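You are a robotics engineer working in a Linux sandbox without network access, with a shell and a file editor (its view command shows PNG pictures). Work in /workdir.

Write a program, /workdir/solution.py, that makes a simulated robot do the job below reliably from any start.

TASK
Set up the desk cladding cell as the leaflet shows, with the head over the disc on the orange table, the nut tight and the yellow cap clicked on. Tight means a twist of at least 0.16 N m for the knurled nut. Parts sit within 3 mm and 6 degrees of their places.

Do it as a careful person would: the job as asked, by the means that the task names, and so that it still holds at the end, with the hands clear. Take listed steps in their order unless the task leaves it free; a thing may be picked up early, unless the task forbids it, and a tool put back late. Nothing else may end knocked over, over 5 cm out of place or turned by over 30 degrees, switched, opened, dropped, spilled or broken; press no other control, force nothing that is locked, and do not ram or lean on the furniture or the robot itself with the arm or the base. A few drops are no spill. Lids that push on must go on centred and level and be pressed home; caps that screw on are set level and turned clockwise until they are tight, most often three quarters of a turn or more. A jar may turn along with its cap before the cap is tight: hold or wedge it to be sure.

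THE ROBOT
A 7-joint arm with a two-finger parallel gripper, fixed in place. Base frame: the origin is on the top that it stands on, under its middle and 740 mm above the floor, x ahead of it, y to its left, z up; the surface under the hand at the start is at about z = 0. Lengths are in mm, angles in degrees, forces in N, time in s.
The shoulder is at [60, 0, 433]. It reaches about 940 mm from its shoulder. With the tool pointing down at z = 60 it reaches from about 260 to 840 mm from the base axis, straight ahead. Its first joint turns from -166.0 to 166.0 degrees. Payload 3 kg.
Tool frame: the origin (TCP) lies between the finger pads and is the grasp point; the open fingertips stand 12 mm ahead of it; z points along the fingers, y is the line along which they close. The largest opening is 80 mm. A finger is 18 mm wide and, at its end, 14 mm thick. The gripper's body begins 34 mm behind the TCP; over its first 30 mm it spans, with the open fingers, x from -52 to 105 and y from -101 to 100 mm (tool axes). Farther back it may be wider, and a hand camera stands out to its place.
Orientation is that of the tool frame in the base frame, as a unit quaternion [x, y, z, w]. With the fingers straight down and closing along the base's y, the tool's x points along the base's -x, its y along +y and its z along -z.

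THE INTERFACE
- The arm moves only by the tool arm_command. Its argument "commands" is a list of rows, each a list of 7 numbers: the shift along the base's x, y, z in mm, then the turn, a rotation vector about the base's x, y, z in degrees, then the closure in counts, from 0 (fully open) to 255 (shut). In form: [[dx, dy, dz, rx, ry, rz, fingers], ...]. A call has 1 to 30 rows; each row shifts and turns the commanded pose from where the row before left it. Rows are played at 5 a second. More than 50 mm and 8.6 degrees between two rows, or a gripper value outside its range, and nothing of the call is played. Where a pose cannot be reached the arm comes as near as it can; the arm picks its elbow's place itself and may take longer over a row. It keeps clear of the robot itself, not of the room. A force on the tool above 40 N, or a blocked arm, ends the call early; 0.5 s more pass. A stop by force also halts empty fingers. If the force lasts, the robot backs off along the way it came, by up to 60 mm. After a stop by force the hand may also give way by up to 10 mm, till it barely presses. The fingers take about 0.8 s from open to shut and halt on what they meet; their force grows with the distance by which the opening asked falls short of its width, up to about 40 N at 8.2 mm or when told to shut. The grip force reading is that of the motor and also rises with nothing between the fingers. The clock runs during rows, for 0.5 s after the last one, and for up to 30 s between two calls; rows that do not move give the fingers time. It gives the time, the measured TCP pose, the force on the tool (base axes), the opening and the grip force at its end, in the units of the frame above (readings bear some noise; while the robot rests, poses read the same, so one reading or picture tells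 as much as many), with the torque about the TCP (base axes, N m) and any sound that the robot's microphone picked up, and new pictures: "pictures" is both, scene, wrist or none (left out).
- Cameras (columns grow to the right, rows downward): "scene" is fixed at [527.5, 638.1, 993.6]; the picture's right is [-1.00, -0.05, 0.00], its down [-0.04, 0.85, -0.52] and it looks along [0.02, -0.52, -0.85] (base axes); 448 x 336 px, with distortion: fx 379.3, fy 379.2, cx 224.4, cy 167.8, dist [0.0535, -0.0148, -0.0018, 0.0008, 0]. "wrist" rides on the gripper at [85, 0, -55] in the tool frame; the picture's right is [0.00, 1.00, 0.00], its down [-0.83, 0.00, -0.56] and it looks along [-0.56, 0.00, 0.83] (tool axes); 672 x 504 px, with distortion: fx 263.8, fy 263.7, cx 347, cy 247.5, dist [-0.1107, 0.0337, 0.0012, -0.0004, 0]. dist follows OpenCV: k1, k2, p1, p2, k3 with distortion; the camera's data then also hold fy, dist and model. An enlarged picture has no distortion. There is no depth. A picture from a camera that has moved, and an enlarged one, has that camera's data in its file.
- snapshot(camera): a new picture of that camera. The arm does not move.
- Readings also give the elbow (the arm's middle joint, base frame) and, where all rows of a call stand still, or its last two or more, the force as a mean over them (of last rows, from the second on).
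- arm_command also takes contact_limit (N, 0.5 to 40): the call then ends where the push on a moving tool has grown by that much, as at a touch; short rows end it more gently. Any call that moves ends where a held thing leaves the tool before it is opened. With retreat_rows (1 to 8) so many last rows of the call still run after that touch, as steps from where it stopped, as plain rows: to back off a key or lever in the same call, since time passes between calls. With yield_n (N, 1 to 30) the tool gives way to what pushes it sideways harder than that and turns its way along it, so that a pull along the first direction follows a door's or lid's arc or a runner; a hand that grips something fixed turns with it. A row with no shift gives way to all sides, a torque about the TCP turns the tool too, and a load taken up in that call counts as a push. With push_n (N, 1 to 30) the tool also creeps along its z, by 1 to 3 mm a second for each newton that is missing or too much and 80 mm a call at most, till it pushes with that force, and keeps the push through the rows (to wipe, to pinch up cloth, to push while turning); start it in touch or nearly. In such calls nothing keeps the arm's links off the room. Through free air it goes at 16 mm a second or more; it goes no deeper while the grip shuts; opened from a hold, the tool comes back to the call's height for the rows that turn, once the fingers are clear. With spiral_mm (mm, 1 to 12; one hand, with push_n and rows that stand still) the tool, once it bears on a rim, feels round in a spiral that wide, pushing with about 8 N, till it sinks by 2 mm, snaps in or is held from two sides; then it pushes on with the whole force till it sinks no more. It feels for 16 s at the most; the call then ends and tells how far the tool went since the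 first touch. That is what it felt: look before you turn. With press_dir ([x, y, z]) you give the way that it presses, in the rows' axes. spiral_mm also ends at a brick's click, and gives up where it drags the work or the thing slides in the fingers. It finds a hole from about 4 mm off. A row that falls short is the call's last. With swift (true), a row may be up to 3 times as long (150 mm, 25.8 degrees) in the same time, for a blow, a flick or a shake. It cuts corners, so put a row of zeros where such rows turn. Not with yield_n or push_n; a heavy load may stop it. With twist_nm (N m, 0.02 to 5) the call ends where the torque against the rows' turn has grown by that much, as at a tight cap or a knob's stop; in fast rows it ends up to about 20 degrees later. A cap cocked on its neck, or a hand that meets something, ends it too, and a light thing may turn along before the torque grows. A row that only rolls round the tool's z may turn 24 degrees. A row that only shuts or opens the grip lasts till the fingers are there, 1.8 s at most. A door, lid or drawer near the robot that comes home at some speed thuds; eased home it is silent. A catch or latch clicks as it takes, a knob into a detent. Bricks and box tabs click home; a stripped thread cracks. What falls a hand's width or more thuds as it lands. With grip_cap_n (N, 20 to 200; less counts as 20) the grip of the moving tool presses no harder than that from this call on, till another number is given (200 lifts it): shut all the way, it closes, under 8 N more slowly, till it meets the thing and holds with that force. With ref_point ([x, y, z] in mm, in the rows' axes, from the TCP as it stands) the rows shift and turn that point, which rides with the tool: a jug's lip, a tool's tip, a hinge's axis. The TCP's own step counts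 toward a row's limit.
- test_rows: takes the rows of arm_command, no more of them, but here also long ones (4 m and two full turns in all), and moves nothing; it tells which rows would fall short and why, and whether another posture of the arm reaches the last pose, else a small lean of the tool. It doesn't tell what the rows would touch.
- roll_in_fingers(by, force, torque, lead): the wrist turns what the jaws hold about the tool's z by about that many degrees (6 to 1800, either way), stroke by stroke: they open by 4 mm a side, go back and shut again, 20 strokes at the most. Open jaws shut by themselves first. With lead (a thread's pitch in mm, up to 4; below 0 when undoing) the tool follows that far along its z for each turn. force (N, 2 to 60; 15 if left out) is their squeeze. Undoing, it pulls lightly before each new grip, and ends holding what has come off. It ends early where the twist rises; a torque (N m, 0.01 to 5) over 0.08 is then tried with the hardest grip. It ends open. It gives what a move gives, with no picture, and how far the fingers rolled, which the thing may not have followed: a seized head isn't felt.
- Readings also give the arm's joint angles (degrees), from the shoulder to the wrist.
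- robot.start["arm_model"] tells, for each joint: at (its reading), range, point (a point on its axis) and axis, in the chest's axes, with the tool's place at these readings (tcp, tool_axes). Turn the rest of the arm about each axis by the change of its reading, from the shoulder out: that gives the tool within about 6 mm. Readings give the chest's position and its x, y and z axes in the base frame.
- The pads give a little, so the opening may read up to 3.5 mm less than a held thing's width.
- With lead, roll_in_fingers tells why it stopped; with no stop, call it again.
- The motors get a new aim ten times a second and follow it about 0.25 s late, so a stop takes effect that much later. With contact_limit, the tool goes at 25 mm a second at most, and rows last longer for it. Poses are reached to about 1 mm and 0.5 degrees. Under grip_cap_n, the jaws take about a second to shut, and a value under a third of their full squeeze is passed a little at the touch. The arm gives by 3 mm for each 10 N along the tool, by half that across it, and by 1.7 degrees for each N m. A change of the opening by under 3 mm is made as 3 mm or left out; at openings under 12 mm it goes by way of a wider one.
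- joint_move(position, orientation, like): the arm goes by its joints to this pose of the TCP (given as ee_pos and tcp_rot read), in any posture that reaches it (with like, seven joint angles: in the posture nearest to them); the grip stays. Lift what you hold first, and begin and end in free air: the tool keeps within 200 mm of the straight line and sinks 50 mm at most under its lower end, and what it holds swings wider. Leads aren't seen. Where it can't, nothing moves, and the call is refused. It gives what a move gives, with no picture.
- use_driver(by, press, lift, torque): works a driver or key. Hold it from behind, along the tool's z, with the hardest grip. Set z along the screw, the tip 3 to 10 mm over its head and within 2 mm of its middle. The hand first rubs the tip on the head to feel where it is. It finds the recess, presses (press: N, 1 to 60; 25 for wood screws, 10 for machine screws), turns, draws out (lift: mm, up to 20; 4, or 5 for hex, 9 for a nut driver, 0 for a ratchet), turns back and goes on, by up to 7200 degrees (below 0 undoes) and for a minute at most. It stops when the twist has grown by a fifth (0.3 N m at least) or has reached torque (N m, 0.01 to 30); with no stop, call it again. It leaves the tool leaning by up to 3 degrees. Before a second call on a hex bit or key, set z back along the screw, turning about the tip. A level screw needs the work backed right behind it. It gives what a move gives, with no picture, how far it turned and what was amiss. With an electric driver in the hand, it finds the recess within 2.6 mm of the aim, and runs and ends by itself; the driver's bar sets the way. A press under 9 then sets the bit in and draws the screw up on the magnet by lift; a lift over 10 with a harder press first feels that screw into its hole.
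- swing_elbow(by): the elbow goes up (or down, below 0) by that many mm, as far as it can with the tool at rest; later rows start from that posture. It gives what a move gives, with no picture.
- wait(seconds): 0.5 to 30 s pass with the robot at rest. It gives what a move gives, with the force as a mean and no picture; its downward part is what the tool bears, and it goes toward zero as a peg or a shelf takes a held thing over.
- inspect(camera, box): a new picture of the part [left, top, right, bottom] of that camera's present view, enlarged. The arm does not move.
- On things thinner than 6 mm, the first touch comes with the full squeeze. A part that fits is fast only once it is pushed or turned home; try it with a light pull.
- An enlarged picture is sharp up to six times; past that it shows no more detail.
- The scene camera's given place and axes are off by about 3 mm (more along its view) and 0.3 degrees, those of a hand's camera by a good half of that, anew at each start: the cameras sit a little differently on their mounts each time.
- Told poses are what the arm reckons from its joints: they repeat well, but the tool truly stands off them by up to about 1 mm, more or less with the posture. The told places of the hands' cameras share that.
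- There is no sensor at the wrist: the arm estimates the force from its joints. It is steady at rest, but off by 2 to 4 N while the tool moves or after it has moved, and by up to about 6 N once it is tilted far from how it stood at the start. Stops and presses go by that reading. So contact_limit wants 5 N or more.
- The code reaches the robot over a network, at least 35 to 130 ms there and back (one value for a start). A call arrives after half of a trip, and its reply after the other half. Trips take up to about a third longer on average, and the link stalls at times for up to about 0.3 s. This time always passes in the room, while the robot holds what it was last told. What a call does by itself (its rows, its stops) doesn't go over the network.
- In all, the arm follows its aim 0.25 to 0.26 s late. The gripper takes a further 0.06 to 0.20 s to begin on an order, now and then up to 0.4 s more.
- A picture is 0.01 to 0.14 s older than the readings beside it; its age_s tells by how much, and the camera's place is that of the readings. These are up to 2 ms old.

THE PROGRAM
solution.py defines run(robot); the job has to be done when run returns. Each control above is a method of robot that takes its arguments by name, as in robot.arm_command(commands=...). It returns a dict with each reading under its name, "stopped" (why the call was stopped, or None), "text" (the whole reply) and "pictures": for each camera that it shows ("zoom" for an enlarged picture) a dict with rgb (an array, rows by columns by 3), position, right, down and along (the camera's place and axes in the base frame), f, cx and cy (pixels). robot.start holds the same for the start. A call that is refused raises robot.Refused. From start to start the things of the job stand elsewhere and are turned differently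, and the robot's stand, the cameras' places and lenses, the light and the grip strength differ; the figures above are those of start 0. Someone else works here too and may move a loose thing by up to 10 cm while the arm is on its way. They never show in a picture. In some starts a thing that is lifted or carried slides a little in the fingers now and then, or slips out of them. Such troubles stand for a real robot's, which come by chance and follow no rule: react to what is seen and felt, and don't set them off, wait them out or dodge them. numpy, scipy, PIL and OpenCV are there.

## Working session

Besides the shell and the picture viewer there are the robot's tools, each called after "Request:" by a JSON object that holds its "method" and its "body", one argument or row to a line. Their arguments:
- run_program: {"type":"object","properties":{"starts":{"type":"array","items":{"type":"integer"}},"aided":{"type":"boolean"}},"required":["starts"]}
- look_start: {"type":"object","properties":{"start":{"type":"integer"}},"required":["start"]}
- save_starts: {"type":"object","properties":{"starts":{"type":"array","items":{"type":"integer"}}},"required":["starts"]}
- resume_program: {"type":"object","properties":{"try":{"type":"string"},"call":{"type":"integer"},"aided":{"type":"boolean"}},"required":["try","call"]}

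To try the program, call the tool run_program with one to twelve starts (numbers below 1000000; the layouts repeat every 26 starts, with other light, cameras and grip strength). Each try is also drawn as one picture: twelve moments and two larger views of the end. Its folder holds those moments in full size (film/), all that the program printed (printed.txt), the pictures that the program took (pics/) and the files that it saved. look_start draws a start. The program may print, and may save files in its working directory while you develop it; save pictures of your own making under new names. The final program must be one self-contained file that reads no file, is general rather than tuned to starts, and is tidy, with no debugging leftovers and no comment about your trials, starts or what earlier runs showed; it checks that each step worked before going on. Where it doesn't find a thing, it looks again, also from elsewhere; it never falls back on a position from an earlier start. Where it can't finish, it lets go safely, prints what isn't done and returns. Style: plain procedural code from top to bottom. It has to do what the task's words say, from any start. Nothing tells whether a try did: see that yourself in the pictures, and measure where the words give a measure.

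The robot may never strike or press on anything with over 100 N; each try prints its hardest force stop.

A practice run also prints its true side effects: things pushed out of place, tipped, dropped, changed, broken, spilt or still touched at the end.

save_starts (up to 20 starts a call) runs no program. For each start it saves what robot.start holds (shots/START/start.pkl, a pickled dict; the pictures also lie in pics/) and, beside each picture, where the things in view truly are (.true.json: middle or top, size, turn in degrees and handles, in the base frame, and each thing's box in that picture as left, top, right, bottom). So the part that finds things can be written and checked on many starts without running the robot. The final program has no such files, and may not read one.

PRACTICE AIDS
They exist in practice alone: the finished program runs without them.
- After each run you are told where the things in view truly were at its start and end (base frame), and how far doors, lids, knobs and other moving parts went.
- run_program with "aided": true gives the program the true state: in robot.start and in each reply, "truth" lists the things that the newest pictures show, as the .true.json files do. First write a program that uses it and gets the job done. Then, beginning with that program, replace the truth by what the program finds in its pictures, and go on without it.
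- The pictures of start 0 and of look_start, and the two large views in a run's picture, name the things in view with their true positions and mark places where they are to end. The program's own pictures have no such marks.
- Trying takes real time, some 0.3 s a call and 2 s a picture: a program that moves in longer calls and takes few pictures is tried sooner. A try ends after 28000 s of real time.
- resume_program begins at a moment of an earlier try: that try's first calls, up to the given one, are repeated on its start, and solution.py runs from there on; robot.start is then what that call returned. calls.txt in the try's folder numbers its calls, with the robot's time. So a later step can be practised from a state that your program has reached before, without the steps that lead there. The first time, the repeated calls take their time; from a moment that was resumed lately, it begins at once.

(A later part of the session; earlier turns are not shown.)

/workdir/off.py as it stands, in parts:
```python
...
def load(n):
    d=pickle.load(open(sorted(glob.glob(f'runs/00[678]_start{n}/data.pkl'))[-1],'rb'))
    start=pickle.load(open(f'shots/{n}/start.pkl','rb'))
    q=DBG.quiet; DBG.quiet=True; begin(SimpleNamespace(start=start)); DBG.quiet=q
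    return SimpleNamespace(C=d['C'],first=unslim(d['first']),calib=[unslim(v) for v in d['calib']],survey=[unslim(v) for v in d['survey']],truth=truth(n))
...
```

```bash
cd /workdir && cat src/80_job.py src/05_debug.py; cat lg.py
```

```text
# ---------------------------------------------------------------- looking round

DESK_MIDDLE, DESK_SPREAD = (-20, 190, 0), 432


def look_for_cell():
    ground = height_map(floor=270)
    spots = [orange_spot(view) for view in S.cameras.values()] + [np.array([550, y, 0]) for y in (0, 300, -300)]
    for spot in spots:
        if spot is not None:
            look_down(spot, 480, ground)
            found = find_cell(make_view(S.robot.snapshot(camera="wrist")["pictures"]["wrist"], "wrist"))
            if found:
                return levelled(found.T, found.T[:3, 3])
    raise Trouble("the cell is nowhere to be seen")


def calibrate_camera():
    """Looks at the cell from four sides; that tells how the camera sits on the hand, and where the cell is."""
    ground, cell = height_map(), S.things["cell"]
    tools = np.array([pose([*cell[:2, 3], 300], turn(Z, yaw) @ DOWN) for yaw in range(0, 360, 15)])
    joints, effort = postures(tools, ground)
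    first = np.argmin(effort + 3 * np.abs(joints[:, 6] + np.pi))
    travel(tools[first], joints[first], ground)
    views = []
    for quarter in range(4):
        if quarter:
            by_joints(S.aim @ pose(rotation=turn(Z, 90)), S.joints + np.eye(7)[6] * np.pi / 2)
        views.append(close_up(outline("cell", cell)))
    result = fit("cell", cell, views, [20, 20, 0.3, 0.3, 0.3, 5], 12, mount_doubt=2.5)
    log("calibration", result.share, result.mount_error, (S.mount @ nudge(result.mount_error))[:3, 3])  #DBG
    S.mount_error = result.mount_error
    update("cell", levelled(lifted(result.T, -result.T[2, 3]), result.T[:3, 3] * [1, 1, 0]))


def tour_of_desk():
    """Takes the hand's camera over each part of the desk in turn."""
    ground = height_map(floor=100)
    for x, y in (80, -20), (80, 200), (80, 420), (-170, 420), (-170, 200), (-170, -20):
        look_down(apply(S.things["cell"], [x, y, 0]), 480, ground)
        yield overview()


def repeat_tour():
    """New views from the same poses as on the first tour."""
    set_jaws(80)
    for view in S.tour:
        travel(view.tool, view.joints, height_map(floor=100))
        yield overview()


def look_closer(name, spot):
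    """Looks at a spot from above and from two sides, and notes the part if it is there."""
    outward, views = unit((spot - S.shoulder) * [1, 1, 0]), []
    with suppress(Trouble):
        for face in None, outward, np.cross(Z, outward):
            look_down(spot, max(380, spot[2] + 250), height_map(floor=100), face)
            views.append(close_up(spot[None], 80))
    found = [*search(name, views, spot, 70), *search_askew(name, views, spot)] if len(views) > 1 else []
    found = [result for result in found if result.share > 0.46 and not clashes(name, result.T)]
    log("closer", name, spot, "views", DBG.views, len(views), [(round(float(r.share), 2), round(r.surplus)) for r in found])  #DBG
    if found:
        S.things[name] = max(found, key=lambda result: result.surplus).T
        right_way_round(name, views[0])
        log("found", name, apply(S.things[name], middle(SHAPES[name])), dbg_true(name, S.things[name]))  #DBG


def find_parts(views, spot, spread, earlier=()):
    """Checks the loose parts against the views, and searches round a spot for those that are not in their places."""
    for name in LOOSE:
        if name in S.things and name not in S.seated:
            result = fit(name, S.things[name], views, [3, 3, 0.5, 0.5, 0.5, 3], 4, slack=0.7)
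            log("   check", name, result.share, result.surplus)  #DBG
            if result.share < 0.35 and result.surplus < -10:
                forget(name)
    doubtful = {}
    for name in "arm", "body", "nozzle", "cap", "nut", "lens", "disc", "block", "collar":
        guesses = [] if name in S.things else search(name, views, spot, spread)
        log("guess", name, apply(guesses[0].T, middle(SHAPES[name])), guesses[0].share, guesses[0].surplus, dbg_true(name, guesses[0].T)) if guesses else 0  #DBG
        if guesses and is_plain(guesses[0]) and len(views) > 1:
            S.things[name] = guesses[0].T
        elif name not in S.things:
            doubtful[name] = [apply(guess.T, middle(SHAPES[name])) for guess in guesses[:3]]
    for name, spots in doubtful.items():
        spots = (novelties(views, earlier, spot, spread)[:3] if earlier else []) + spots
        for k, place in enumerate(spots):
            if name not in S.things and all(np.linalg.norm(place - tried) > 30 for tried in spots[:k]):
                look_closer(name, place)


def survey():
    cell = look_for_cell()
    S.things.update({name: cell for name in FIXED}, leaflet=cell @ pose([170, 320, 0], turn(Y, 27)))
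    for name, seat in zip(["guard"] + PANELS, IN_RACK):
        S.things[name], S.seated[name] = seat_pose(seat), seat
    calibrate_camera()
    S.tour, from_afar = zip(*[(view, close_up(outline("cell", S.things["cell"]), 25, "scene")) for view in tour_of_desk()])
    from_afar = sorted(from_afar, key=lambda view: len(edges_in_view(view, "plate", S.things["plate"])[0]))[-2:]
    for doubt in 7, 3:
        register(from_afar, "plate", doubt)
    S.cameras["scene"].T = from_afar[0].T
    del S.things["leaflet"]
    S.things["leaflet"] = find_leaflet(S.tour)
    find_parts(S.tour, apply(S.things["cell"], DESK_MIDDLE), DESK_SPREAD)
    dump("things", S.things)  #DBG


def look_near_hand(name):
    """Looks for a part in and on those of its seats that are near the hand."""
    spot = S.tool[:3, 3]
    for seat in [SEATS[name]] + (IN_RACK if name in SHEETS else [IN_TUBE] * (name == "nozzle")):
        near = seat.host in S.things and np.linalg.norm((seat_pose(seat)[:3, 3] - spot)[:2]) < 90
        if near and name not in S.things and not any(other is seat for other in S.seated.values()):
            look_at_seat(name, seat)
            if name in S.things and sits_on(name, seat) and name not in LAST_BIT:
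                S.seated[name] = seat
            elif name in LOOSE:
                forget(name)
                look_closer(name, apply(seat_pose(seat), middle(SHAPES[name])))


def look_again(name):
    """Finds a part anew: at its seat, on the desk, wherever something has changed since the first tour, and farther out."""
    look_near_hand(name)
    if name in LOOSE and name not in S.things:
        find_parts(list(repeat_tour()), apply(S.things["cell"], DESK_MIDDLE), DESK_SPREAD, S.tour)
    for spot in apply(S.things["cell"], list(product((-220, 0, 220), range(-440, 700, 220), [0]))):
        if name in LOOSE and name not in S.things and abs(np.linalg.norm((spot - S.shoulder)[:2]) - 530) < 330:
            with suppress(Trouble):
                look_down(spot, 450, height_map(floor=100))
                find_parts([overview()], spot, 220)
    if name not in S.things:
        raise Trouble(f"the {name} is nowhere to be seen")


# ---------------------------------------------------------------- the job

def back_off():
    """After a mishap: takes the hand up, and notes whether it is empty."""
    play(steps_between(S.tool, lifted(S.tool, np.clip(330 - S.tool[2, 3], 0, 80)), 15))
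    if S.held and (S.closure < 255 or S.opening < max(1.5, S.held_width - 12)):
        forget(S.held)
        S.held = None
    if S.held:
        S.held_width = min(S.held_width, S.opening)


def set_aside(name):
    bring(name, stopovers(name, height_map([name]))[0], False)


def make_way(name, seat):
    """Takes away a neighbour that keeps the hand from a part, or else pushes the part into the open."""
    for other in LOOSE:
        near = other in S.things and np.linalg.norm((S.things[other] - S.things[name])[:3, 3]) < 170
        if near and other != name and other not in S.seated and plan(name, seat, without=[other]):
            return set_aside(other)
    push(name)


def bring(name, seat, may_clear=True):
    """Brings a part to a seat, by way of stopovers if need be, and tries again after mishaps."""
    doubts = np.zeros(len(grasps(name)[0]))
    for _ in range(12):
        if name not in S.things:
            look_again(name)
        if S.seated.get(name) is seat:
            return
        move = plan(name, seat, doubts)
        if S.held and not move:
            break
        try:
            if not move:
                make_way(name, seat) if may_clear else push(name)
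                continue
            if not S.held:
                take(move)
            put(move.target)
            if move.target.seat is seat:
                return
        except Trouble as trouble:
            log("TROUBLE", trouble)  #DBG
            back_off()
            if move and name in S.things:
                doubts[move.grasp] += 2.5
    raise Trouble(f"the {name} could not be put in its place")


def withdraw():
    """Sets down what is still held, and takes the hand up, clear of everything."""
    if S.held:
        with suppress(Trouble):
            set_aside(S.held)
    with suppress(Trouble):
        if S.held:
            feel_down(lifted(S.aim, -S.aim[2, 3]), 7)
            let_go()
    with suppress(Trouble):
        look_down(S.things.get("cell", S.tool)[:3, 3], 480, height_map())


def run(robot):
    begin(robot)
    try:
        survey()
        for name in LOOSE + PANELS[:2]:
            if name == "arm":
                for other in filter(hemmed_in_later, LOOSE[4:]):
                    with suppress(Trouble):
                        set_aside(other)
            bring(name, SEATS[name])
        bring("guard", IN_RACK[1])
        for name in "panel 3", "guard":
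            bring(name, SEATS[name])
    except Trouble as trouble:
        print("Gave up:", trouble)
    withdraw()
    dbg_final()  #DBG
    left = [name for name in SEATS if S.seated.get(name) is not SEATS[name]]
    print("Not done: " + ", ".join(left) if left else "The cell is set up.")
# ---- debugging aids, left out of the final build
import os, pickle, time
np.set_printoptions(precision=2, suppress=True, linewidth=220)
DBG = SimpleNamespace(file=None, t0=time.time(), truth={}, sim=0, n=0, quiet=False, colour=False, save=True)
def log(*a):
    if DBG.quiet: return
    if DBG.file is None: DBG.file = open("log.txt", "w")
    print(f"[{DBG.sim:.0f}s {time.time()-DBG.t0:.0f}r]", *[round(float(x), 2) if isinstance(x, (float, np.floating)) else x for x in a], file=DBG.file, flush=True)
def dbg_reply(r):
    DBG.sim = r["time"]; DBG.n += 1
    odd = [l for l in r["text"].split("\n") if l.split(":")[0] not in ("time", "ee_pos", "tcp_rot", "force", "moment", "opening", "grip_force", "joint angles", "elbow", "chest position", "chest axes", "joints allow a turn about the tool's z of", "mean force", "stops so far")]
    log("   .", r["ee_pos"], "F", r["force"], "op", r["opening"], r["grip_force"], "q", np.round(r["joint angles"]).astype(int), *odd)
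    seen = {}; DBG.latest = r.get("truth", [])
    for t in r.get("truth", []):
        k = t["name"]; seen[k] = seen.get(k, 0) + 1; k += str(seen[k])
        old = DBG.truth.get(k)
        if old and "panel" not in k and (np.linalg.norm(np.subtract(old["centre"], t["centre"])) > 1.5 or abs(old["tilt"] - t["tilt"]) > 1):
            log("      truth", t["name"], t["centre"], "yaw", t["yaw"], "tilt", t["tilt"])
        DBG.truth[k] = t
def dump(name, what):
    pickle.dump(what, open(name + ".pkl", "wb"))


def dbg_view(view):
    if DBG.quiet or not DBG.save: return
    DBG.views = getattr(DBG, "views", 0) + 1
    d = {k: v for k, v in vars(view).items() if k != "soft"}
    d["rgb"] = cv2.imencode(".png", d["rgb"])[1]
    dump(f"view{DBG.views:03d}", dict(view=d, things=dict(S.things), held=S.held, in_hand=getattr(S, "in_hand", None), opening=S.opening, mount_error=S.mount_error, seated={k: tuple(v) for k, v in S.seated.items()}))
    log("      view", DBG.views)


TRUE_NAMES = dict(disc="workpiece", block="die", collar="collar", arm="head arm", nut="nut", nozzle="nozzle", body="body", lens="lens", cap="dust", guard="guard")
def dbg_true(name, T):
    c = apply(T, middle(SHAPES[name]))
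    ts = [t for t in getattr(DBG, "latest", []) if TRUE_NAMES.get(name, "panel") in t["name"]]
    if not ts: return "unseen"
    t = min(ts, key=lambda t: np.linalg.norm(t["centre"] - c))
    return f"TRUE-EST {np.round(t['centre'] - c, 1)} tilt {t['tilt']}/{angle(T[:3, 2], Z):.1f}"
def dbg_final():
    seen = []
    for cam in "scene", "wrist":
        S.robot.snapshot(camera=cam); note(S.robot.wait(seconds=0.5)); seen += DBG.latest
    DBG.latest, ideal, out = seen, dict(S.things), []
    for name, seat in SEATS.items():
        ideal[name] = ideal[seat.host] @ seat.at
        out.append(name + " " + dbg_true(name, ideal[name]).replace("TRUE-EST ", "").split("/")[0])
    log("FINAL", "; ".join(out))
import sys,re,glob,signal
signal.signal(signal.SIGPIPE,signal.SIG_DFL)
# usage: lg.py RUN[/] [pattern] [-v] [t0:t1]
args=[a for a in sys.argv[1:] if a!='-v' and not re.fullmatch(r'\d+:\d+',a)]
span=[tuple(map(int,a.split(':'))) for a in sys.argv[1:] if re.fullmatch(r'\d+:\d+',a)] or [(0,1e9)]
run=args[0]; pat=args[1] if len(args)>1 else '.'
for f in sorted(glob.glob(f'/workdir/runs/{run}/log.txt') or glob.glob(f'/workdir/runs/{run}*/log.txt')):
    print('==',f.split('/')[-2])
    for l in open(f):
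        l=re.sub(r'\s+',' ',l.strip()); l=re.sub(r'^\[(\d+)s \d+r\]',r'\1',l).replace('[ ','[').replace(' ]',']')
        m=re.match(r'\d+',l)
        if not m or not span[0][0]<=int(m[0])<=span[0][1] or 'view offset' in l: continue
        l=l.replace('the force on the tool changed by as much as was asked','TOUCH').split('; the commanded')[0].replace(', ',' ')
        if re.match(r'\d+ \. ',l):
            m=re.search(r' q \[.*?\] ?(.*)',l)
            if '-v' not in sys.argv:
                if not m[1] or 'TOUCH' in m[1] and 'heard' not in m[1]: continue
                l=l.split(' F ')[0]+' '+m[1]
        elif re.match(r'\d+ (cand|truth|travel|view|steer|cell)',l) and '-v' not in sys.argv and pat=='.': continue
        if re.search(pat,l): print(l[:200])
```

Request:
{"method": "save_starts", "body": {
  "starts": [20,21,22,23,24,25]
}}

```text
shots/20: start.pkl, pics/000_scene.true.json, pics/000_wrist.true.json
shots/21: start.pkl, pics/000_scene.true.json, pics/000_wrist.true.json
shots/22: start.pkl, pics/000_scene.true.json, pics/000_wrist.true.json
shots/23: start.pkl, pics/000_scene.true.json, pics/000_wrist.true.json
shots/24: start.pkl, pics/000_scene.true.json, pics/000_wrist.true.json
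shots/25: start.pkl, pics/000_scene.true.json, pics/000_wrist.true.json
```

```bash
cd /workdir && python3 lg.py 026_start20 'TROUBLE|plan|at seat|seated|held guard|grip guard|part guard|force|corner|short' | tail -50
```

```text
483 short [-0.73 0.12 0.3] [0.8 -2. -0.8]
487 seated nozzle 0.95 0.56 unseen
487 plan body to nozzle final cost 0.59 0.23 0.36 grip [0. 0. 36.] leans [10 10] askew [0 0] drop 0.0
515 short [0.13 -0.25 1.11] [-0.2 -1.8 1.1]
515 short [0.13 -0.25 1.11] [-0.2 -1.8 1.1]
519 seated body 0.67 0.77 unseen
519 plan lens to body final cost 0.62 0.24 0.38 grip [0. 0. 27.] leans [10 10] askew [0 -1] drop 0.0
547 short [0.19 0.16 1.3] [-1.2 -0.4 1.5]
547 short [0.19 0.16 1.3] [-1.2 -0.4 1.5]
552 seated lens 1.04 1.08 unseen
552 plan cap to lens final cost 2.14 0.0 2.14 grip [0. 0. 11.5] leans [0 1] askew [0 -1] drop 0.0
580 short [0.15 0.02 -1.19] [-0.8 -1.5 2.2]
580 short [0.15 0.02 -1.19] [-0.8 -1.5 2.2]
585 seated cap 0.0 0.0 unseen
585 plan panel 1 to plate final cost 3.43 0.87 0.0 grip [50. 0. 121.] leans [0 0] askew [0 0] drop 0.0
623 corner [5.1 4.9 4.6 4.6 4.1 4.1]
633 short [-0.11 -0.51 -0.25] [1.1 -1.2 0.3]
633 short [-0.11 -0.51 -0.25] [1.1 -1.2 0.3]
639 at seat panel 1 plate [0.74 0.74 0.68 0.73] [0.22 -0.34 -1.22] [0.42 0.36 -0.24]
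639 seated panel 1 0.41 0.6 unseen
639 plan panel 2 to plate final cost 1.83 0.88 0.55 grip [10. 0. 107.] leans [10 10] askew [0 0] drop 0.0
676 corner [1.6 5.1 4.2 4.6 4.1 4.1]
685 short [-0.07 -0.41 0.14] [-0.7 -2. 0.1]
685 short [-0.07 -0.41 0.14] [-0.7 -2. 0.1]
692 at seat panel 2 plate [0.8 0.81 0.8 0.76] [-1.35 -0.67 -1.89] [0. -0.27 0.22]
692 seated panel 2 1.51 0.35 unseen
692 plan guard to rack final cost 1.38 0.7 0.68 grip [0. 0. 34.] leans [20 20] askew [0 0] drop 0.0
705 part guard share 0.65 0.79 moved [1.04 0. -0.01] [-0. -0.69 -0.05]
708 part guard share 0.62 0.73 moved [-0.01 -0.01 -0.01] [0. -0.06 -0.01]
711 grip guard 4 3.9 [-0.7 -1.1 0.4]
715 held guard share 0.75 4 moved [-1.38 -0.05 0.7] [0. 0.08 0.13] first 0.75 0.83 unseen
719 held guard share 0.78 4 moved [-0.09 -0.04 0.04] [0. 0.06 0.04] first 0.78 0.83 unseen
724 corner [5.1 5.1 4.6 4.6 4.1 4.1]
733 short [-0.21 0.02 -1.07] [0.6 -0.6 0.8]
733 short [-0.21 0.02 -1.07] [0.6 -0.6 0.8]
740 at seat guard rack [0.81 0.82 0.81 0.8] [-1.06 0.24 0.1] [1.22 0.01 0.09]
740 seated guard 1.09 1.22 unseen
740 plan panel 3 to plate final cost 1.61 0.64 0.97 grip [0. 0. 107.] leans [20 20] askew [0 0] drop 0.0
773 corner [5.1 5.1 4.6 4.6 4.1 4.1]
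783 short [0.14 -0.03 0.01] [-0.8 -1.2 1.6]
783 short [0.14 -0.03 0.01] [-0.8 -1.2 1.6]
789 at seat panel 3 plate [0.62 0.62 0.63 0.6] [-0.84 0.79 -0.74] [0.18 -0.06 -0.02]
789 seated panel 3 1.15 0.19 unseen
789 plan guard to plate final cost 6.3 0.81 3.34 grip [40. 0. 48.] leans [1 0] askew [-1 0] drop 0.0
804 part guard share 0.44 0.49 moved [0.15 0.01 -0.] [-0.02 -0.55 0.72]
807 part guard share 0.42 0.4 moved [0.14 0.03 -0.01] [0. -0.13 0.06]
810 grip guard 4 3.6 [-1.1 -0.5 -0.2]
816 TROUBLE the guard slipped in the fingers
820 at seat guard rack [0.16 0.19 0.22 0.23] [12.48 2.06 7.35] [-6.34 -2.53 0.6]
824 at seat guard rack [0.27 0.21 0.19 0.19] [-0.34 -0.41 0.76] [-0.22 -0.13 0.21]
```

```bash
cd /workdir && python3 lg.py 026_start21 'TROUBLE|plan|at seat|seated|held guard|grip guard|part guard|force|corner|short' | tail -30; python3 lg.py 026_start24 | tail -30;  python3 lg.py 026_start23 'TROUBLE|force'; ls runs/026_start20 | head -20
```

```text
796 plan panel 3 to plate final cost 1.49 0.73 0.76 grip [0. 0. 107.] leans [20 20] askew [0 0] drop 0.0
827 corner [5.1 5.1 4.6 4.6 4.1 4.1]
836 short [-0.32 -0.65 0.23] [-3.2 1.1 2.]
836 short [-0.32 -0.65 0.23] [-3.2 1.1 2.]
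842 at seat panel 3 plate [0.72 0.72 0.72 0.61] [0.34 -0.9 -1.19] [-0.33 0.15 -0.08]
842 seated panel 3 0.96 0.37 unseen
842 plan guard to plate final cost 4.28 0.84 1.69 grip [30. 0. 48.] leans [1 0] askew [1 0] drop 0.0
858 part guard share 0.44 0.76 moved [1.34 -0.01 -0.01] [0. -0.17 0.09]
860 part guard share 0.52 0.68 moved [0.03 -0.02 0.01] [-0. 0. -0.04]
864 grip guard 4 3.6 [0.3 -1.6 1.]
881 TROUBLE the arm stopped 20 mm short: the arm was blocked (arm near the robot's body)
882 . [321.3 -163.5 232.8] out of reach approached as far as the arm can: row 3 (row 3: the arm would meet the robot's body; short by 8.0 mm and 0.0 degrees)
882 plan guard to plate final cost 5.94 0.0 4.18 grip [29.55 0. 48.05] leans [1 0] askew [0 0] drop 0.0
904 held guard share 0.66 4 moved [-3.29 -0.15 6.07] [-0.02 -6.46 -0.15] first 0.43 0.26 unseen
904 TROUBLE the guard has slid in the fingers
907 . [270.5 -161.5 151.6] out of reach approached as far as the arm can: row 3 (row 3: joint 4 at its end (1 is at the shoulder); short by 13.0 mm and 0.0 degrees)
907 plan guard to rack stopover cost 10.06 0.0 0.37 grip [29.27 0.09 50.98] leans [7 7] askew [0 0] drop 0.0
932 held guard share 0.68 4 moved [3.55 -0.12 -1.52] [0.27 0.19 0.02] first 0.54 0.68 unseen
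936 held guard share 0.73 4 moved [-3.49 -0.07 -0.01] [0.24 0.03 0.06] first 0.65 0.72 unseen
939 corner [5.1 5.1 4.6 4.6 4.1 4.1]
947 short [-0.18 0.03 0.39] [-1.1 -2.3 1.]
947 short [-0.18 0.03 0.39] [-1.1 -2.3 1.]
953 at seat guard rack [0.75 0.77 0.76 0.76] [-1.24 0.59 0.] [0.79 0.05 0.03]
953 seated guard 1.37 0.79 unseen
953 plan guard to plate final cost 4.14 0.73 2.61 grip [20. 0. 34.] leans [1 0] askew [-1 0] drop 0.0
966 part guard share 0.54 0.84 moved [-0.02 -0.01 -0.] [-0. -0.32 0.01]
968 part guard share 0.53 0.71 moved [0.1 -0.01 -0.01] [0. 0.05 0.01]
972 grip guard 4 3.9 [-0.9 0.2 1.2]
984 TROUBLE the guard slipped in the fingers
988 at seat guard plate [0.09 0.17 0.16 0.34] [14.58 -2.54 18.69] [8.66 -0.04 -0.01]
286 guess block [647.35 10.77 11.81] 0.67 388.1 unseen
286 TROUBLE there is no way to take the block
311 check collar 0.56 77.37
311 check arm 0.85 286.52
311 check nut 0.7 194.03
311 check nozzle 0.62 143.09
311 check body 0.71 96.52
311 check lens 0.69 204.88
311 check cap 0.63 83.02
311 guess block [647.55 10.73 11.84] 0.66 368.55 unseen
311 TROUBLE there is no way to take the block
334 check collar 0.56 84.62
334 check arm 0.86 295.42
334 check nut 0.69 187.05
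334 check nozzle 0.61 136.26
334 check body 0.72 98.47
334 check lens 0.66 188.44
334 check cap 0.62 76.94
334 guess block [647.6 10.73 11.8] 0.68 399.01 unseen
334 TROUBLE there is no way to take the block
358 check collar 0.55 76.08
358 check arm 0.86 291.85
358 check nut 0.7 197.15
358 check nozzle 0.63 149.29
358 check body 0.72 100.99
358 check lens 0.68 190.76
358 check cap 0.62 80.34
358 guess block [647.57 10.79 11.86] 0.68 392.24 unseen
358 TROUBLE there is no way to take the block
373 FINAL disc unseen; block unseen; collar unseen; arm unseen; nut unseen; nozzle unseen; body unseen; lens unseen; cap unseen; panel 1 unseen; panel 2 unseen; panel 3 unseen; guard unseen
== 026_start23
174 . [351.4 -55.9 58.4] the tool went since the first touch: [0.4 0.7 0.3] stopped in row 5: the force on the tool passed its limit at 40 N (the readings are from after the stop)
calls.txt
film
film.png
log.txt
pics
printed.txt
solution.py
things.pkl
view001.pkl
view002.pkl
view003.pkl
view004.pkl
view005.pkl
view006.pkl
view007.pkl
view008.pkl
view009.pkl
view010.pkl
view011.pkl
view012.pkl
```

```bash
cd /workdir && python3 lg.py 026_start20 -v 800:900 | cut -c1-220; tail -5 runs/026_start20/printed.txt
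```

```text
== 026_start20
802 . [30.0 -362.9 303.0] F [0.4 -0.4 -0.6] op 15.9 0.1 q [-97 -4 -5 142 15 70 -23]
802 travel 0 0 to [21.59 -314.16 126.46] q [-89. 15. 2. 164. 44. 1. -41.]
804 . [21.8 -314.6 126.9] F [-0.1 -2.3 0.6] op 15.9 0.0 q [-89 15 2 164 43 1 -40]
804 view 123
804 part guard share 0.44 0.49 moved [0.15 0.01 -0.] [-0.02 -0.55 0.72]
807 . [22.4 -314.2 86.5] F [-0.4 -0.9 -0.3] op 15.9 0.0 q [-106 26 18 161 46 -8 -46]
807 view 124
807 part guard share 0.42 0.4 moved [0.14 0.03 -0.01] [0. -0.13 0.06]
809 . [22.5 -314.1 57.1] F [0.2 -1.6 -0.2] op 15.9 0.1 q [-110 34 20 158 43 -14 -46]
810 . [22.0 -314.2 57.2] F [-1.1 -0.5 -0.2] op 3.6 32.1 q [-110 34 20 158 43 -14 -46]
810 grip guard 4 3.6 [-1.1 -0.5 -0.2]
812 . [22.2 -314.4 92.5] F [-1.6 -2.5 -1.6] op 3.6 32.4 q [-105 24 16 161 45 -6 -45]
812 climbing
812 travel 1 7 to [210.11 -162.68 125.12] q [-49. 19. -9. 156. -151. -6. -86.]
814 . [22.5 -314.3 138.0] F [-1.2 -1.8 -2.7] op 3.6 32.0 q [-86 12 -2 166 40 4 -38]
814 refused 3 [-86. 12. -2. 166. 40. 4. -38.] [-74. -4. -3. 164. -50. -12. -64.]
816 . [50.9 -352.8 160.7] F [0.0 -1.5 -1.8] op 0.0 24.5 q [-68 9 -18 165 17 2 -37] stopped: the held thing left the tool
816 posture off [13. 5. -16. 0. 22. 7. 14.]
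816 TROUBLE the guard slipped in the fingers
818 . [50.5 -352.8 240.9] F [-0.4 -2.1 -0.7] op 0.0 24.9 q [-58 -13 -39 166 -27 22 -7]
818 travel 0 0 to [199.94 -333.15 311.88] q [-61. -8. -1. 145. -12. 67. 38.]
820 . [200.7 -333.0 312.0] F [-0.2 -1.0 -0.1] op 0.0 25.0 q [-60 -8 -2 145 -13 67 39]
820 view 125
820 view 126
820 host rack share 0.57 moved [1.57 0.1 0.49] [-0.17 0.14 0.06]
820 register rack 0.57 [-0.16 0.25 -0.52] [0.56 0.57 0.54]
820 at seat guard rack [0.16 0.19 0.22 0.23] [12.48 2.06 7.35] [-6.34 -2.53 0.6]
820 travel 0 0 to [143.79 -356.83 307.09] q [-69. -5. -1. 143. -14. 69. 31.]
824 . [143.6 -357.3 307.5] F [0.5 -0.2 -0.4] op 0.0 24.5 q [-63 -5 -7 143 -15 69 31]
824 view 127
824 view 128
824 host rack share 0.56 moved [-0.4 -0.55 0.3] [-0.17 0.29 -0.02]
824 register rack 0.57 [1.15 0.99 -0.44] [0.57 0.55 0.56]
824 at seat guard rack [0.27 0.21 0.19 0.19] [-0.34 -0.41 0.76] [-0.22 -0.13 0.21]
824 travel 0 0 to [251.13 -326.77 404.87] q [-63. -19. 0. 141. 8. 73. 24.]
827 . [251.3 -327.2 405.2] F [-1.0 -0.2 -0.6] op 0.0 25.4 q [-61 -19 -2 141 7 72 24]
829 . [251.2 -327.2 405.2] F [-1.0 -0.2 -0.7] op 0.0 25.2 q [-61 -19 -2 141 7 73 24]
830 . [251.2 -327.2 405.2] F [-1.0 -0.1 -0.7] op 0.0 24.9 q [-61 -19 -2 141 7 73 24]
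830 FINAL disc unseen; block unseen; collar unseen; arm unseen; nut unseen; nozzle unseen; body unseen; lens unseen; cap unseen; panel 1 unseen; panel 2 unseen; panel 3 unseen; guard unseen
Gave up: the guard is nowhere to be seen
Not done: guard
```

```bash
cd /workdir && python3 lg.py 026_start21 -v 855:1000 | grep -v ' view ' | cut -c1-200
```

```text
== 026_start21
855 . [332.7 -329.1 310.9] F [-0.6 -0.5 -0.3] op 15.9 0.0 q [-52 6 4 128 -7 75 49]
855 travel 0 0 to [71.47 -305.71 126.65] q [-96. 14. -3. 166. -46. -0. 37.]
856 . [151.3 -392.0 188.5] F [0.1 -1.6 0.3] op 15.9 0.0 q [-71 10 -2 147 -26 37 42]
858 . [71.3 -305.9 126.9] F [0.8 -0.3 1.6] op 15.9 0.0 q [-94 14 -4 166 -43 -1 34]
858 part guard share 0.44 0.76 moved [1.34 -0.01 -0.01] [0. -0.17 0.09]
860 . [73.1 -306.3 86.5] F [-0.7 -0.8 0.0] op 15.9 0.1 q [-79 26 -17 163 -43 -10 37]
860 part guard share 0.52 0.68 moved [0.03 -0.02 0.01] [-0. 0. -0.04]
862 . [72.8 -305.3 56.6] F [-0.7 -1.1 1.2] op 15.9 0.0 q [-75 34 -20 160 -40 -16 37]
864 . [72.9 -305.3 56.7] F [0.3 -1.6 1.0] op 3.6 35.0 q [-75 34 -20 160 -40 -16 37]
864 grip guard 4 3.6 [0.3 -1.6 1.]
865 . [73.2 -305.7 92.5] F [0.3 -0.7 -0.9] op 3.6 35.2 q [-80 24 -16 163 -43 -9 37]
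865 climbing
865 travel 3 8 to [270.16 -161.03 125.03] q [-26. 15. -27. 170. -60. -8. -171.]
867 . [73.1 -306.0 137.7] F [0.1 -0.1 0.5] op 3.6 35.2 q [-98 11 2 168 -33 1 27]
869 . [48.5 -315.5 151.6] F [0.2 1.5 -0.3] op 3.6 35.0 q [-114 7 18 166 -15 12 8]
870 . [30.7 -313.2 184.5] F [0.3 1.5 2.1] op 3.6 35.0 q [-118 1 22 162 0 32 -13]
872 . [219.2 -312.7 276.7] F [-0.1 0.9 0.9] op 3.6 34.9 q [-50 -15 -8 161 -31 42 -83]
875 . [402.0 -173.8 353.1] F [0.8 -0.2 -1.0] op 3.6 35.5 q [13 -31 -33 160 -62 51 -155]
876 . [401.3 -116.7 314.3] F [0.1 0.2 1.2] op 3.6 35.4 q [18 -32 -38 166 -62 41 -153]
877 . [387.6 -127.1 288.4] F [1.8 1.0 -1.2] op 3.6 35.1 q [23 -29 -45 166 -64 43 -150]
878 . [365.9 -125.0 243.8] F [1.3 0.9 0.1] op 3.6 34.6 q [22 -22 -50 169 -72 31 -144]
879 . [351.0 -139.3 223.5] F [1.3 1.4 2.5] op 3.6 34.8 q [0 -12 -34 170 -70 18 -145]
881 . [321.6 -164.2 200.9] F [0.3 0.7 0.7] op 3.6 35.2 q [-6 -5 -41 170 -80 6 -150] stopped: the arm was blocked (arm near the robot's body)
881 TROUBLE the arm stopped 20 mm short: the arm was blocked (arm near the robot's body)
882 . [321.3 -163.5 232.8] F [-0.7 1.3 0.3] op 3.6 35.1 q [-3 -20 -44 174 -66 17 -164] out of reach approached as far as the arm can: row 3 (row 3: the arm would meet the robot's body; short by 8.0 mm
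882 plan guard to plate final cost 5.94 0.0 4.18 grip [29.55 0. 48.05] leans [1 0] askew [0 0] drop 0.0
882 climbing
882 travel 1 9 to [270.16 -161.03 125.03] q [-26. 15. -27. 170. -60. -8. -171.]
892 . [346.9 -166.2 263.5] F [0.0 -0.7 -0.4] op 3.6 34.7 q [13 -30 -54 170 -65 33 -162]
894 . [335.1 -166.2 297.1] F [0.7 -1.1 -1.0] op 3.6 34.8 q [-16 -23 -10 163 -23 50 -187]
896 . [310.8 -188.2 250.2] F [-1.1 0.7 -1.8] op 3.6 34.9 q [-26 -13 -6 163 -20 45 -196]
896 . [284.1 -174.6 213.8] F [-0.4 -1.6 -1.2] op 3.6 34.4 q [-23 -12 -14 170 -24 33 -199]
898 . [269.1 -187.2 187.5] F [-1.1 -1.1 -1.2] op 3.6 35.1 q [-34 -5 -7 169 -20 28 -202]
899 . [271.3 -196.9 164.9] F [0.6 0.2 -0.9] op 3.6 35.2 q [-37 1 -9 170 -32 17 -192]
899 posture off [16. 0. -16. 0. 1. -0. -0.]
900 . [273.0 -186.6 157.8] F [0.6 1.1 -1.7] op 3.6 35.3 q [-49 3 1 170 -53 13 -177]
901 . [268.1 -181.8 153.3] F [1.6 0.9 -0.8] op 3.6 34.9 q [-49 4 0 170 -58 11 -174]
902 . [275.8 -178.9 140.2] F [0.5 0.6 1.0] op 3.6 35.4 q [-40 8 -8 168 -57 10 -172]
903 . [269.4 -173.4 130.5] F [1.1 0.0 0.5] op 3.6 35.2 q [-34 11 -16 168 -60 4 -170]
904 . [270.2 -161.2 125.2] F [1.1 1.8 0.8] op 3.6 35.1 q [-27 16 -26 169 -63 -8 -169]
904 host plate share 0.51 moved [0.16 -0.47 -0.08] [0.14 -0.02 0.03]
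904 register plate 0.62 [0.3 -0.04 0.99] [0.62 0.54 0.55]
904 held guard share 0.66 4 moved [-3.29 -0.15 6.07] [-0.02 -6.46 -0.15] first 0.43 0.26 unseen
904 TROUBLE the guard has slid in the fingers
907 . [270.5 -161.5 151.6] F [-1.3 -0.1 0.4] op 3.6 35.0 q [-70 5 18 174 -50 2 -183] out of reach approached as far as the arm can: row 3 (row 3: joint 4 at its end (1 is at the shoulder); short by 13
907 plan guard to rack stopover cost 10.06 0.0 0.37 grip [29.27 0.09 50.98] leans [7 7] askew [0 0] drop 0.0
907 climbing
907 travel 9 0 to [-39.7 -304.91 125.86] q [-105. 14. -4. 163. -8. 9. -11.]
916 . [273.8 -166.8 152.7] F [-0.4 -0.2 -0.7] op 3.6 35.0 q [-77 6 24 170 -69 6 -162]
917 . [276.8 -171.4 157.0] F [-0.4 -0.1 -1.8] op 3.6 35.2 q [-74 5 23 169 -80 9 -146]
918 . [277.7 -182.1 148.0] F [-0.7 -1.0 -0.2] op 3.6 35.4 q [-75 9 20 166 -90 8 -141]
919 . [267.2 -155.7 179.3] F [0.4 0.2 -1.0] op 3.6 34.9 q [-74 -2 21 170 -108 3 -121]
920 . [269.9 -185.4 226.4] F [-0.1 3.0 1.1] op 3.6 35.2 q [-81 -2 15 162 -126 -18 -110]
921 . [275.7 -187.4 234.4] F [-1.8 2.2 1.3] op 3.6 34.8 q [-81 -3 13 164 -121 -19 -113]
922 . [298.6 -177.9 270.7] F [0.3 1.3 2.1] op 3.6 35.1 q [-90 -9 32 157 -134 -26 -94]
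924 . [299.5 -198.2 289.1] F [-0.3 2.2 2.1] op 3.6 35.1 q [-88 -9 23 158 -127 -30 -111]
924 . [319.0 -233.2 322.5] F [0.6 1.0 0.7] op 3.6 35.2 q [-82 -13 18 154 -128 -27 -102]
924 refused 3 [-82. -13. 18. 154. -128. -27. -102.] [-93. 0. 7. 159. -68. -9. -57.]
924 refused 2 [-82. -13. 18. 154. -128. -27. -102.] [-87. -7. 13. 156. -98. -18. -79.]
926 . [319.2 -277.9 315.7] F [0.2 1.4 1.9] op 3.6 34.9 q [-83 -10 14 155 -112 -22 -92]
927 . [298.3 -327.0 304.4] F [0.8 3.5 1.9] op 3.6 35.1 q [-84 -6 9 156 -97 -18 -80]
927 refused 2 [-84. -6. 9. 156. -97. -18. -80.] [-93. 0. 7. 159. -68. -9. -57.]
928 . [255.9 -370.4 284.4] F [-0.1 2.0 0.6] op 3.6 34.7 q [-86 -3 6 158 -82 -13 -69]
929 . [198.9 -401.0 258.3] F [0.7 1.3 1.4] op 3.6 35.4 q [-88 0 2 158 -69 -9 -55]
929 refused 3 [-88. 0. 2. 158. -69. -9. -55.] [-105. 14. -4. 163. -8. 9. -11.]
930 . [62.9 -395.8 190.6] F [-0.6 -0.3 -1.0] op 3.6 35.9 q [-92 7 -5 161 -37 0 -34]
932 . [-39.4 -305.1 125.7] F [-2.0 2.1 -0.2] op 3.6 35.3 q [-104 14 -4 164 -6 9 -12]
932 host rack share 0.62 moved [0.32 0.9 0.7] [-0.23 0.1 -0.25]
932 register rack 0.52 [-2.53 0.17 -0.23] [0.52 0.51 0.52]
932 held guard share 0.68 4 moved [3.55 -0.12 -1.52] [0.27 0.19 0.02] first 0.54 0.68 unseen
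936 . [-39.6 -307.5 86.8] F [0.5 0.1 1.4] op 3.6 35.1 q [-104 23 -4 160 -6 2 -12]
936 host rack share 0.62 moved [0.13 -0.07 -0.42] [0. 0.04 0.16]
936 register rack 0.45 [0.47 0.58 -0.54] [0.45 0.41 0.44]
936 held guard share 0.73 4 moved [-3.49 -0.07 -0.01] [0.24 0.03 0.06] first 0.65 0.72 unseen
938 . [-39.3 -304.4 82.5] F [-0.7 0.7 1.1] op 3.6 35.4 q [-106 24 -3 161 -6 1 -13]
938 . [-39.8 -303.4 79.7] F [-1.6 0.6 1.3] op 3.6 34.7 q [-106 25 -3 160 -6 1 -13]
939 . [-39.2 -304.0 77.1] F [-1.6 1.5 1.5] op 3.6 35.0 q [-106 26 -3 160 -6 0 -12]
939 steer [-0.27 0.32 0.19] [0.13 0.35 0.]
939 corner [5.1 5.1 4.6 4.6 4.1 4.1]
940 . [-39.3 -303.9 82.6] F [-2.7 1.6 1.0] op 3.6 34.8 q [-103 24 -5 158 -6 9 -12]
942 . [-39.4 -304.1 72.0] F [-3.6 0.7 1.6] op 3.6 35.0 q [-103 26 -4 157 -5 7 -12]
943 . [-39.3 -310.7 71.7] F [-1.6 1.9 1.6] op 3.6 35.5 q [-103 27 -4 156 -5 8 -11]
945 . [-40.0 -306.6 69.3] F [-1.7 1.8 -0.7] op 3.6 34.8 q [-105 28 -3 159 -5 0 -12]
947 . [-39.5 -303.8 59.1] F [-1.1 -2.3 1.0] op 3.6 35.0 q [-105 30 -3 159 -5 -2 -12] stopped in row 9: TOUCH
947 short [-0.18 0.03 0.39] [-1.1 -2.3 1.]
947 short [-0.18 0.03 0.39] [-1.1 -2.3 1.]
948 . [-39.5 -303.8 59.1] F [-1.1 -1.7 2.5] op 3.6 34.9 q [-105 30 -3 159 -5 -2 -12]
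949 . [-39.6 -303.8 59.1] F [-1.2 -1.8 2.1] op 15.6 0.1 q [-105 30 -3 159 -5 -2 -12]
951 . [-39.7 -303.5 118.7] F [-0.2 0.7 2.6] op 15.6 0.1 q [-105 15 -3 163 -5 7 -13]
951 travel 0 0 to [-155.76 -300.1 317.92] q [-131. -10. 1. 145. 11. 65. -49.]
953 . [-155.5 -299.8 318.3] F [-0.4 3.5 4.1] op 15.6 0.0 q [-126 -10 -4 146 10 64 -49]
953 host rack share 0.55 moved [-0.01 -0.29 0.09] [-0.27 0.06 -0.16]
953 register rack 0.45 [0.5 0.24 1.46] [0.45 0.43 0.42]
953 at seat guard rack [0.75 0.77 0.76 0.76] [-1.24 0.59 0.] [0.79 0.05 0.03]
953 seated guard 1.37 0.79 unseen
953 plan guard to plate final cost 4.14 0.73 2.61 grip [20. 0. 34.] leans [1 0] askew [-1 0] drop 0.0
964 . [-155.5 -299.9 318.0] F [-0.5 3.6 4.0] op 15.6 0.1 q [-126 -10 -4 145 10 64 -48]
964 travel 0 0 to [-38.94 -293.39 113.25] q [-113. 18. -5. 166. -34. -4. 6.]
966 . [-39.4 -294.0 113.5] F [0.6 -1.6 1.2] op 15.6 0.0 q [-112 18 -5 166 -32 -4 5]
966 part guard share 0.54 0.84 moved [-0.02 -0.01 -0.] [-0. -0.32 0.01]
968 . [-38.9 -293.4 73.6] F [-1.3 0.1 2.1] op 15.6 0.1 q [-106 28 -10 162 -31 -11 5]
968 part guard share 0.53 0.71 moved [0.1 -0.01 -0.01] [0. 0.05 0.01]
970 . [-38.9 -293.3 42.9] F [0.1 0.6 1.1] op 15.6 0.1 q [-104 36 -11 159 -29 -16 5]
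972 . [-39.0 -293.3 43.0] F [-0.9 0.2 1.2] op 3.9 34.7 q [-103 36 -12 159 -29 -16 5]
972 grip guard 4 3.9 [-0.9 0.2 1.2]
973 . [-38.7 -293.3 79.5] F [-2.2 -1.0 -0.1] op 3.3 34.6 q [-107 27 -10 163 -31 -10 5]
973 climbing
973 travel 1 11 to [280.99 -162.25 111.03] q [-25. 19. -22. 170. -43. -11. -183.]
975 . [-38.5 -293.1 124.7] F [-0.7 -0.7 -2.6] op 3.3 34.7 q [-121 15 2 167 -33 -1 4]
978 . [159.8 -317.8 221.5] F [0.2 -0.8 -4.1] op 3.3 34.6 q [-60 -7 -8 164 -41 33 -79]
981 . [325.9 -197.5 348.0] F [-0.9 -0.6 -2.3] op 3.3 34.6 q [-2 -29 -18 161 -50 67 -162]
982 . [322.4 -191.3 295.6] F [0.7 -0.3 -1.5] op 3.0 35.2 q [-4 -23 -19 165 -54 55 -158]
983 . [324.8 -189.6 270.9] F [-0.1 2.8 10.0] op 3.3 35.0 q [-7 -17 -17 164 -51 51 -159]
984 . [312.6 -169.1 226.9] F [0.3 -1.1 0.8] op 0.0 24.3 q [-6 -10 -18 166 -49 44 -155] heard: thud stopped: the held thing left the tool
984 TROUBLE the guard slipped in the fingers
986 . [311.9 -169.4 307.1] F [2.5 -1.1 -0.8] op 0.0 24.3 q [-5 -27 -17 165 -42 60 -165]
986 travel 0 0 to [286.42 -238.36 338.93] q [-49. -29. -0. 161. 9. 53. -145.]
988 . [286.7 -238.7 339.2] F [-0.9 -0.7 2.4] op 0.0 24.4 q [-47 -29 -3 161 8 52 -144]
988 host plate share 0.65 moved [-1.05 0.81 -0.63] [0. 0.11 0.26]
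988 register plate 0.64 [0.43 -0.33 0.9] [0.64 0.54 0.49]
988 at seat guard plate [0.09 0.17 0.16 0.34] [14.58 -2.54 18.69] [8.66 -0.04 -0.01]
988 travel 0 0 to [348.28 -211.93 404.03] q [-30. -30. 1. 152. -17. 63. -66.]
992 . [348.6 -212.1 403.8] F [-0.7 -1.1 0.5] op 0.0 23.5 q [-29 -30 0 152 -18 63 -66]
994 . [348.8 -211.7 404.0] F [-0.6 -1.1 0.4] op 0.0 24.0 q [-29 -30 0 152 -18 63 -66]
995 . [348.8 -211.7 404.0] F [-0.6 -1.1 0.4] op 0.0 24.8 q [-29 -30 0 152 -18 63 -66]
995 FINAL disc unseen; block unseen; collar unseen; arm unseen; nut unseen; nozzle unseen; body unseen; lens unseen; cap unseen; panel 1 unseen; panel 2 unseen; panel 3 unseen; guard unseen
```

View /workdir/runs/026_start21/film.png

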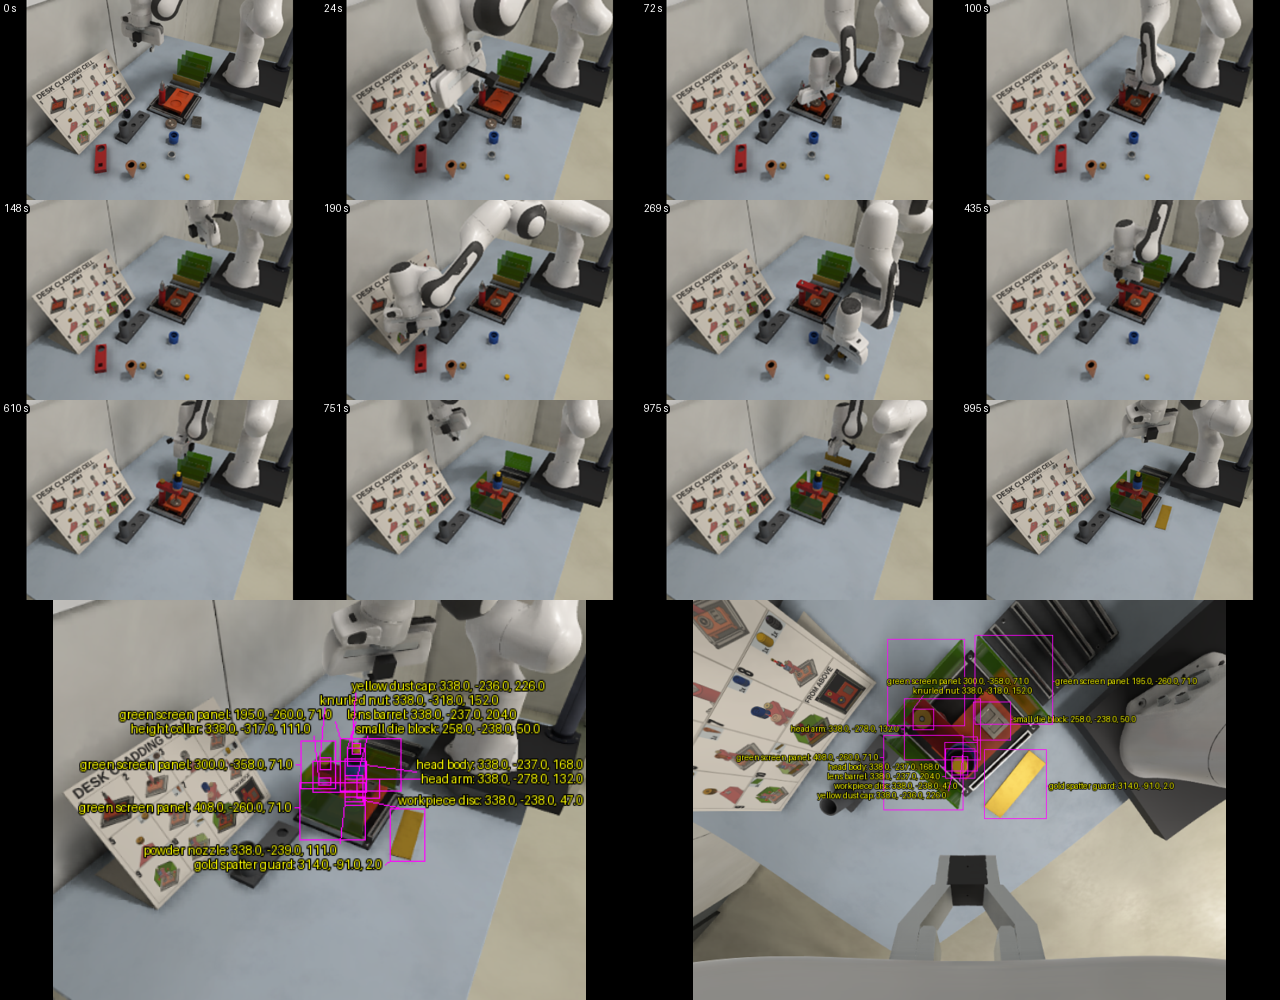

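```bash
cd /workdir && python3 lg.py 026_start20 '40 N'; python3 - <<'E'
import pickle,glob,numpy as np
np.set_printoptions(precision=0,suppress=True)
import json
for n in range(26):
    t=json.load(open(f'shots/{n}/pics/000_scene.true.json'))
    t=t if isinstance(t,list) else t.get('things',t)
    g=[x for x in t if 'guard' in x['name']]
    b=[x for x in t if 'base' in x['name'] or 'cell' in x['name']]
    print(n,[(x['name'][:14],x['centre'],x['yaw']) for x in g+b][:3])
E
```

```text
== 026_start20
188 . [288.7 -317.2 125.3] the tool went since the first touch: [0.4 0.5 0.0] stopped in row 5: the force on the tool passed its limit at 40 N (the readings are from after the stop)
0 [('gold spatter g', [356.0, -103.0, 32.0], -45.0)]
1 [('gold spatter g', [325.0, 79.0, 32.0], 0.0)]
2 [('gold spatter g', [79.0, -325.0, 32.0], -90.0)]
3 [('gold spatter g', [229.0, -275.0, 32.0], -90.0)]
4 [('gold spatter g', [325.0, 179.0, 32.0], 0.0)]
5 [('gold spatter g', [325.0, 79.0, 32.0], 0.0)]
6 [('gold spatter g', [392.0, -68.0, 32.0], -45.0)]
7 [('gold spatter g', [721.0, 325.0, 32.0], 90.0)]
8 [('gold spatter g', [427.0, -32.0, 32.0], -45.0)]
9 [('gold spatter g', [275.0, 129.0, 32.0], 0.0)]
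10 [('gold spatter g', [721.0, 325.0, 32.0], 90.0)]
11 [('gold spatter g', [286.0, -174.0, 32.0], -45.0)]
12 [('gold spatter g', [356.0, -32.0, 32.0], -45.0)]
13 [('gold spatter g', [325.0, 179.0, 32.0], 0.0)]
14 [('gold spatter g', [321.0, -138.0, 32.0], -45.0)]
15 [('gold spatter g', [325.0, 79.0, 32.0], 0.0)]
16 [('gold spatter g', [321.0, -139.0, 32.0], -45.0)]
17 [('gold spatter g', [325.0, 179.0, 32.0], 0.0)]
18 [('gold spatter g', [229.0, -275.0, 32.0], -90.0)]
19 [('gold spatter g', [325.0, -21.0, 32.0], 0.0)]
20 [('gold spatter g', [79.0, -275.0, 32.0], -90.0)]
21 [('gold spatter g', [129.0, -275.0, 32.0], -90.0)]
22 [('gold spatter g', [721.0, 325.0, 32.0], 90.0)]
23 [('gold spatter g', [286.0, -174.0, 32.0], -45.0)]
24 [('gold spatter g', [356.0, -103.0, 32.0], -45.0)]
25 [('gold spatter g', [427.0, -33.0, 32.0], -45.0)]
```

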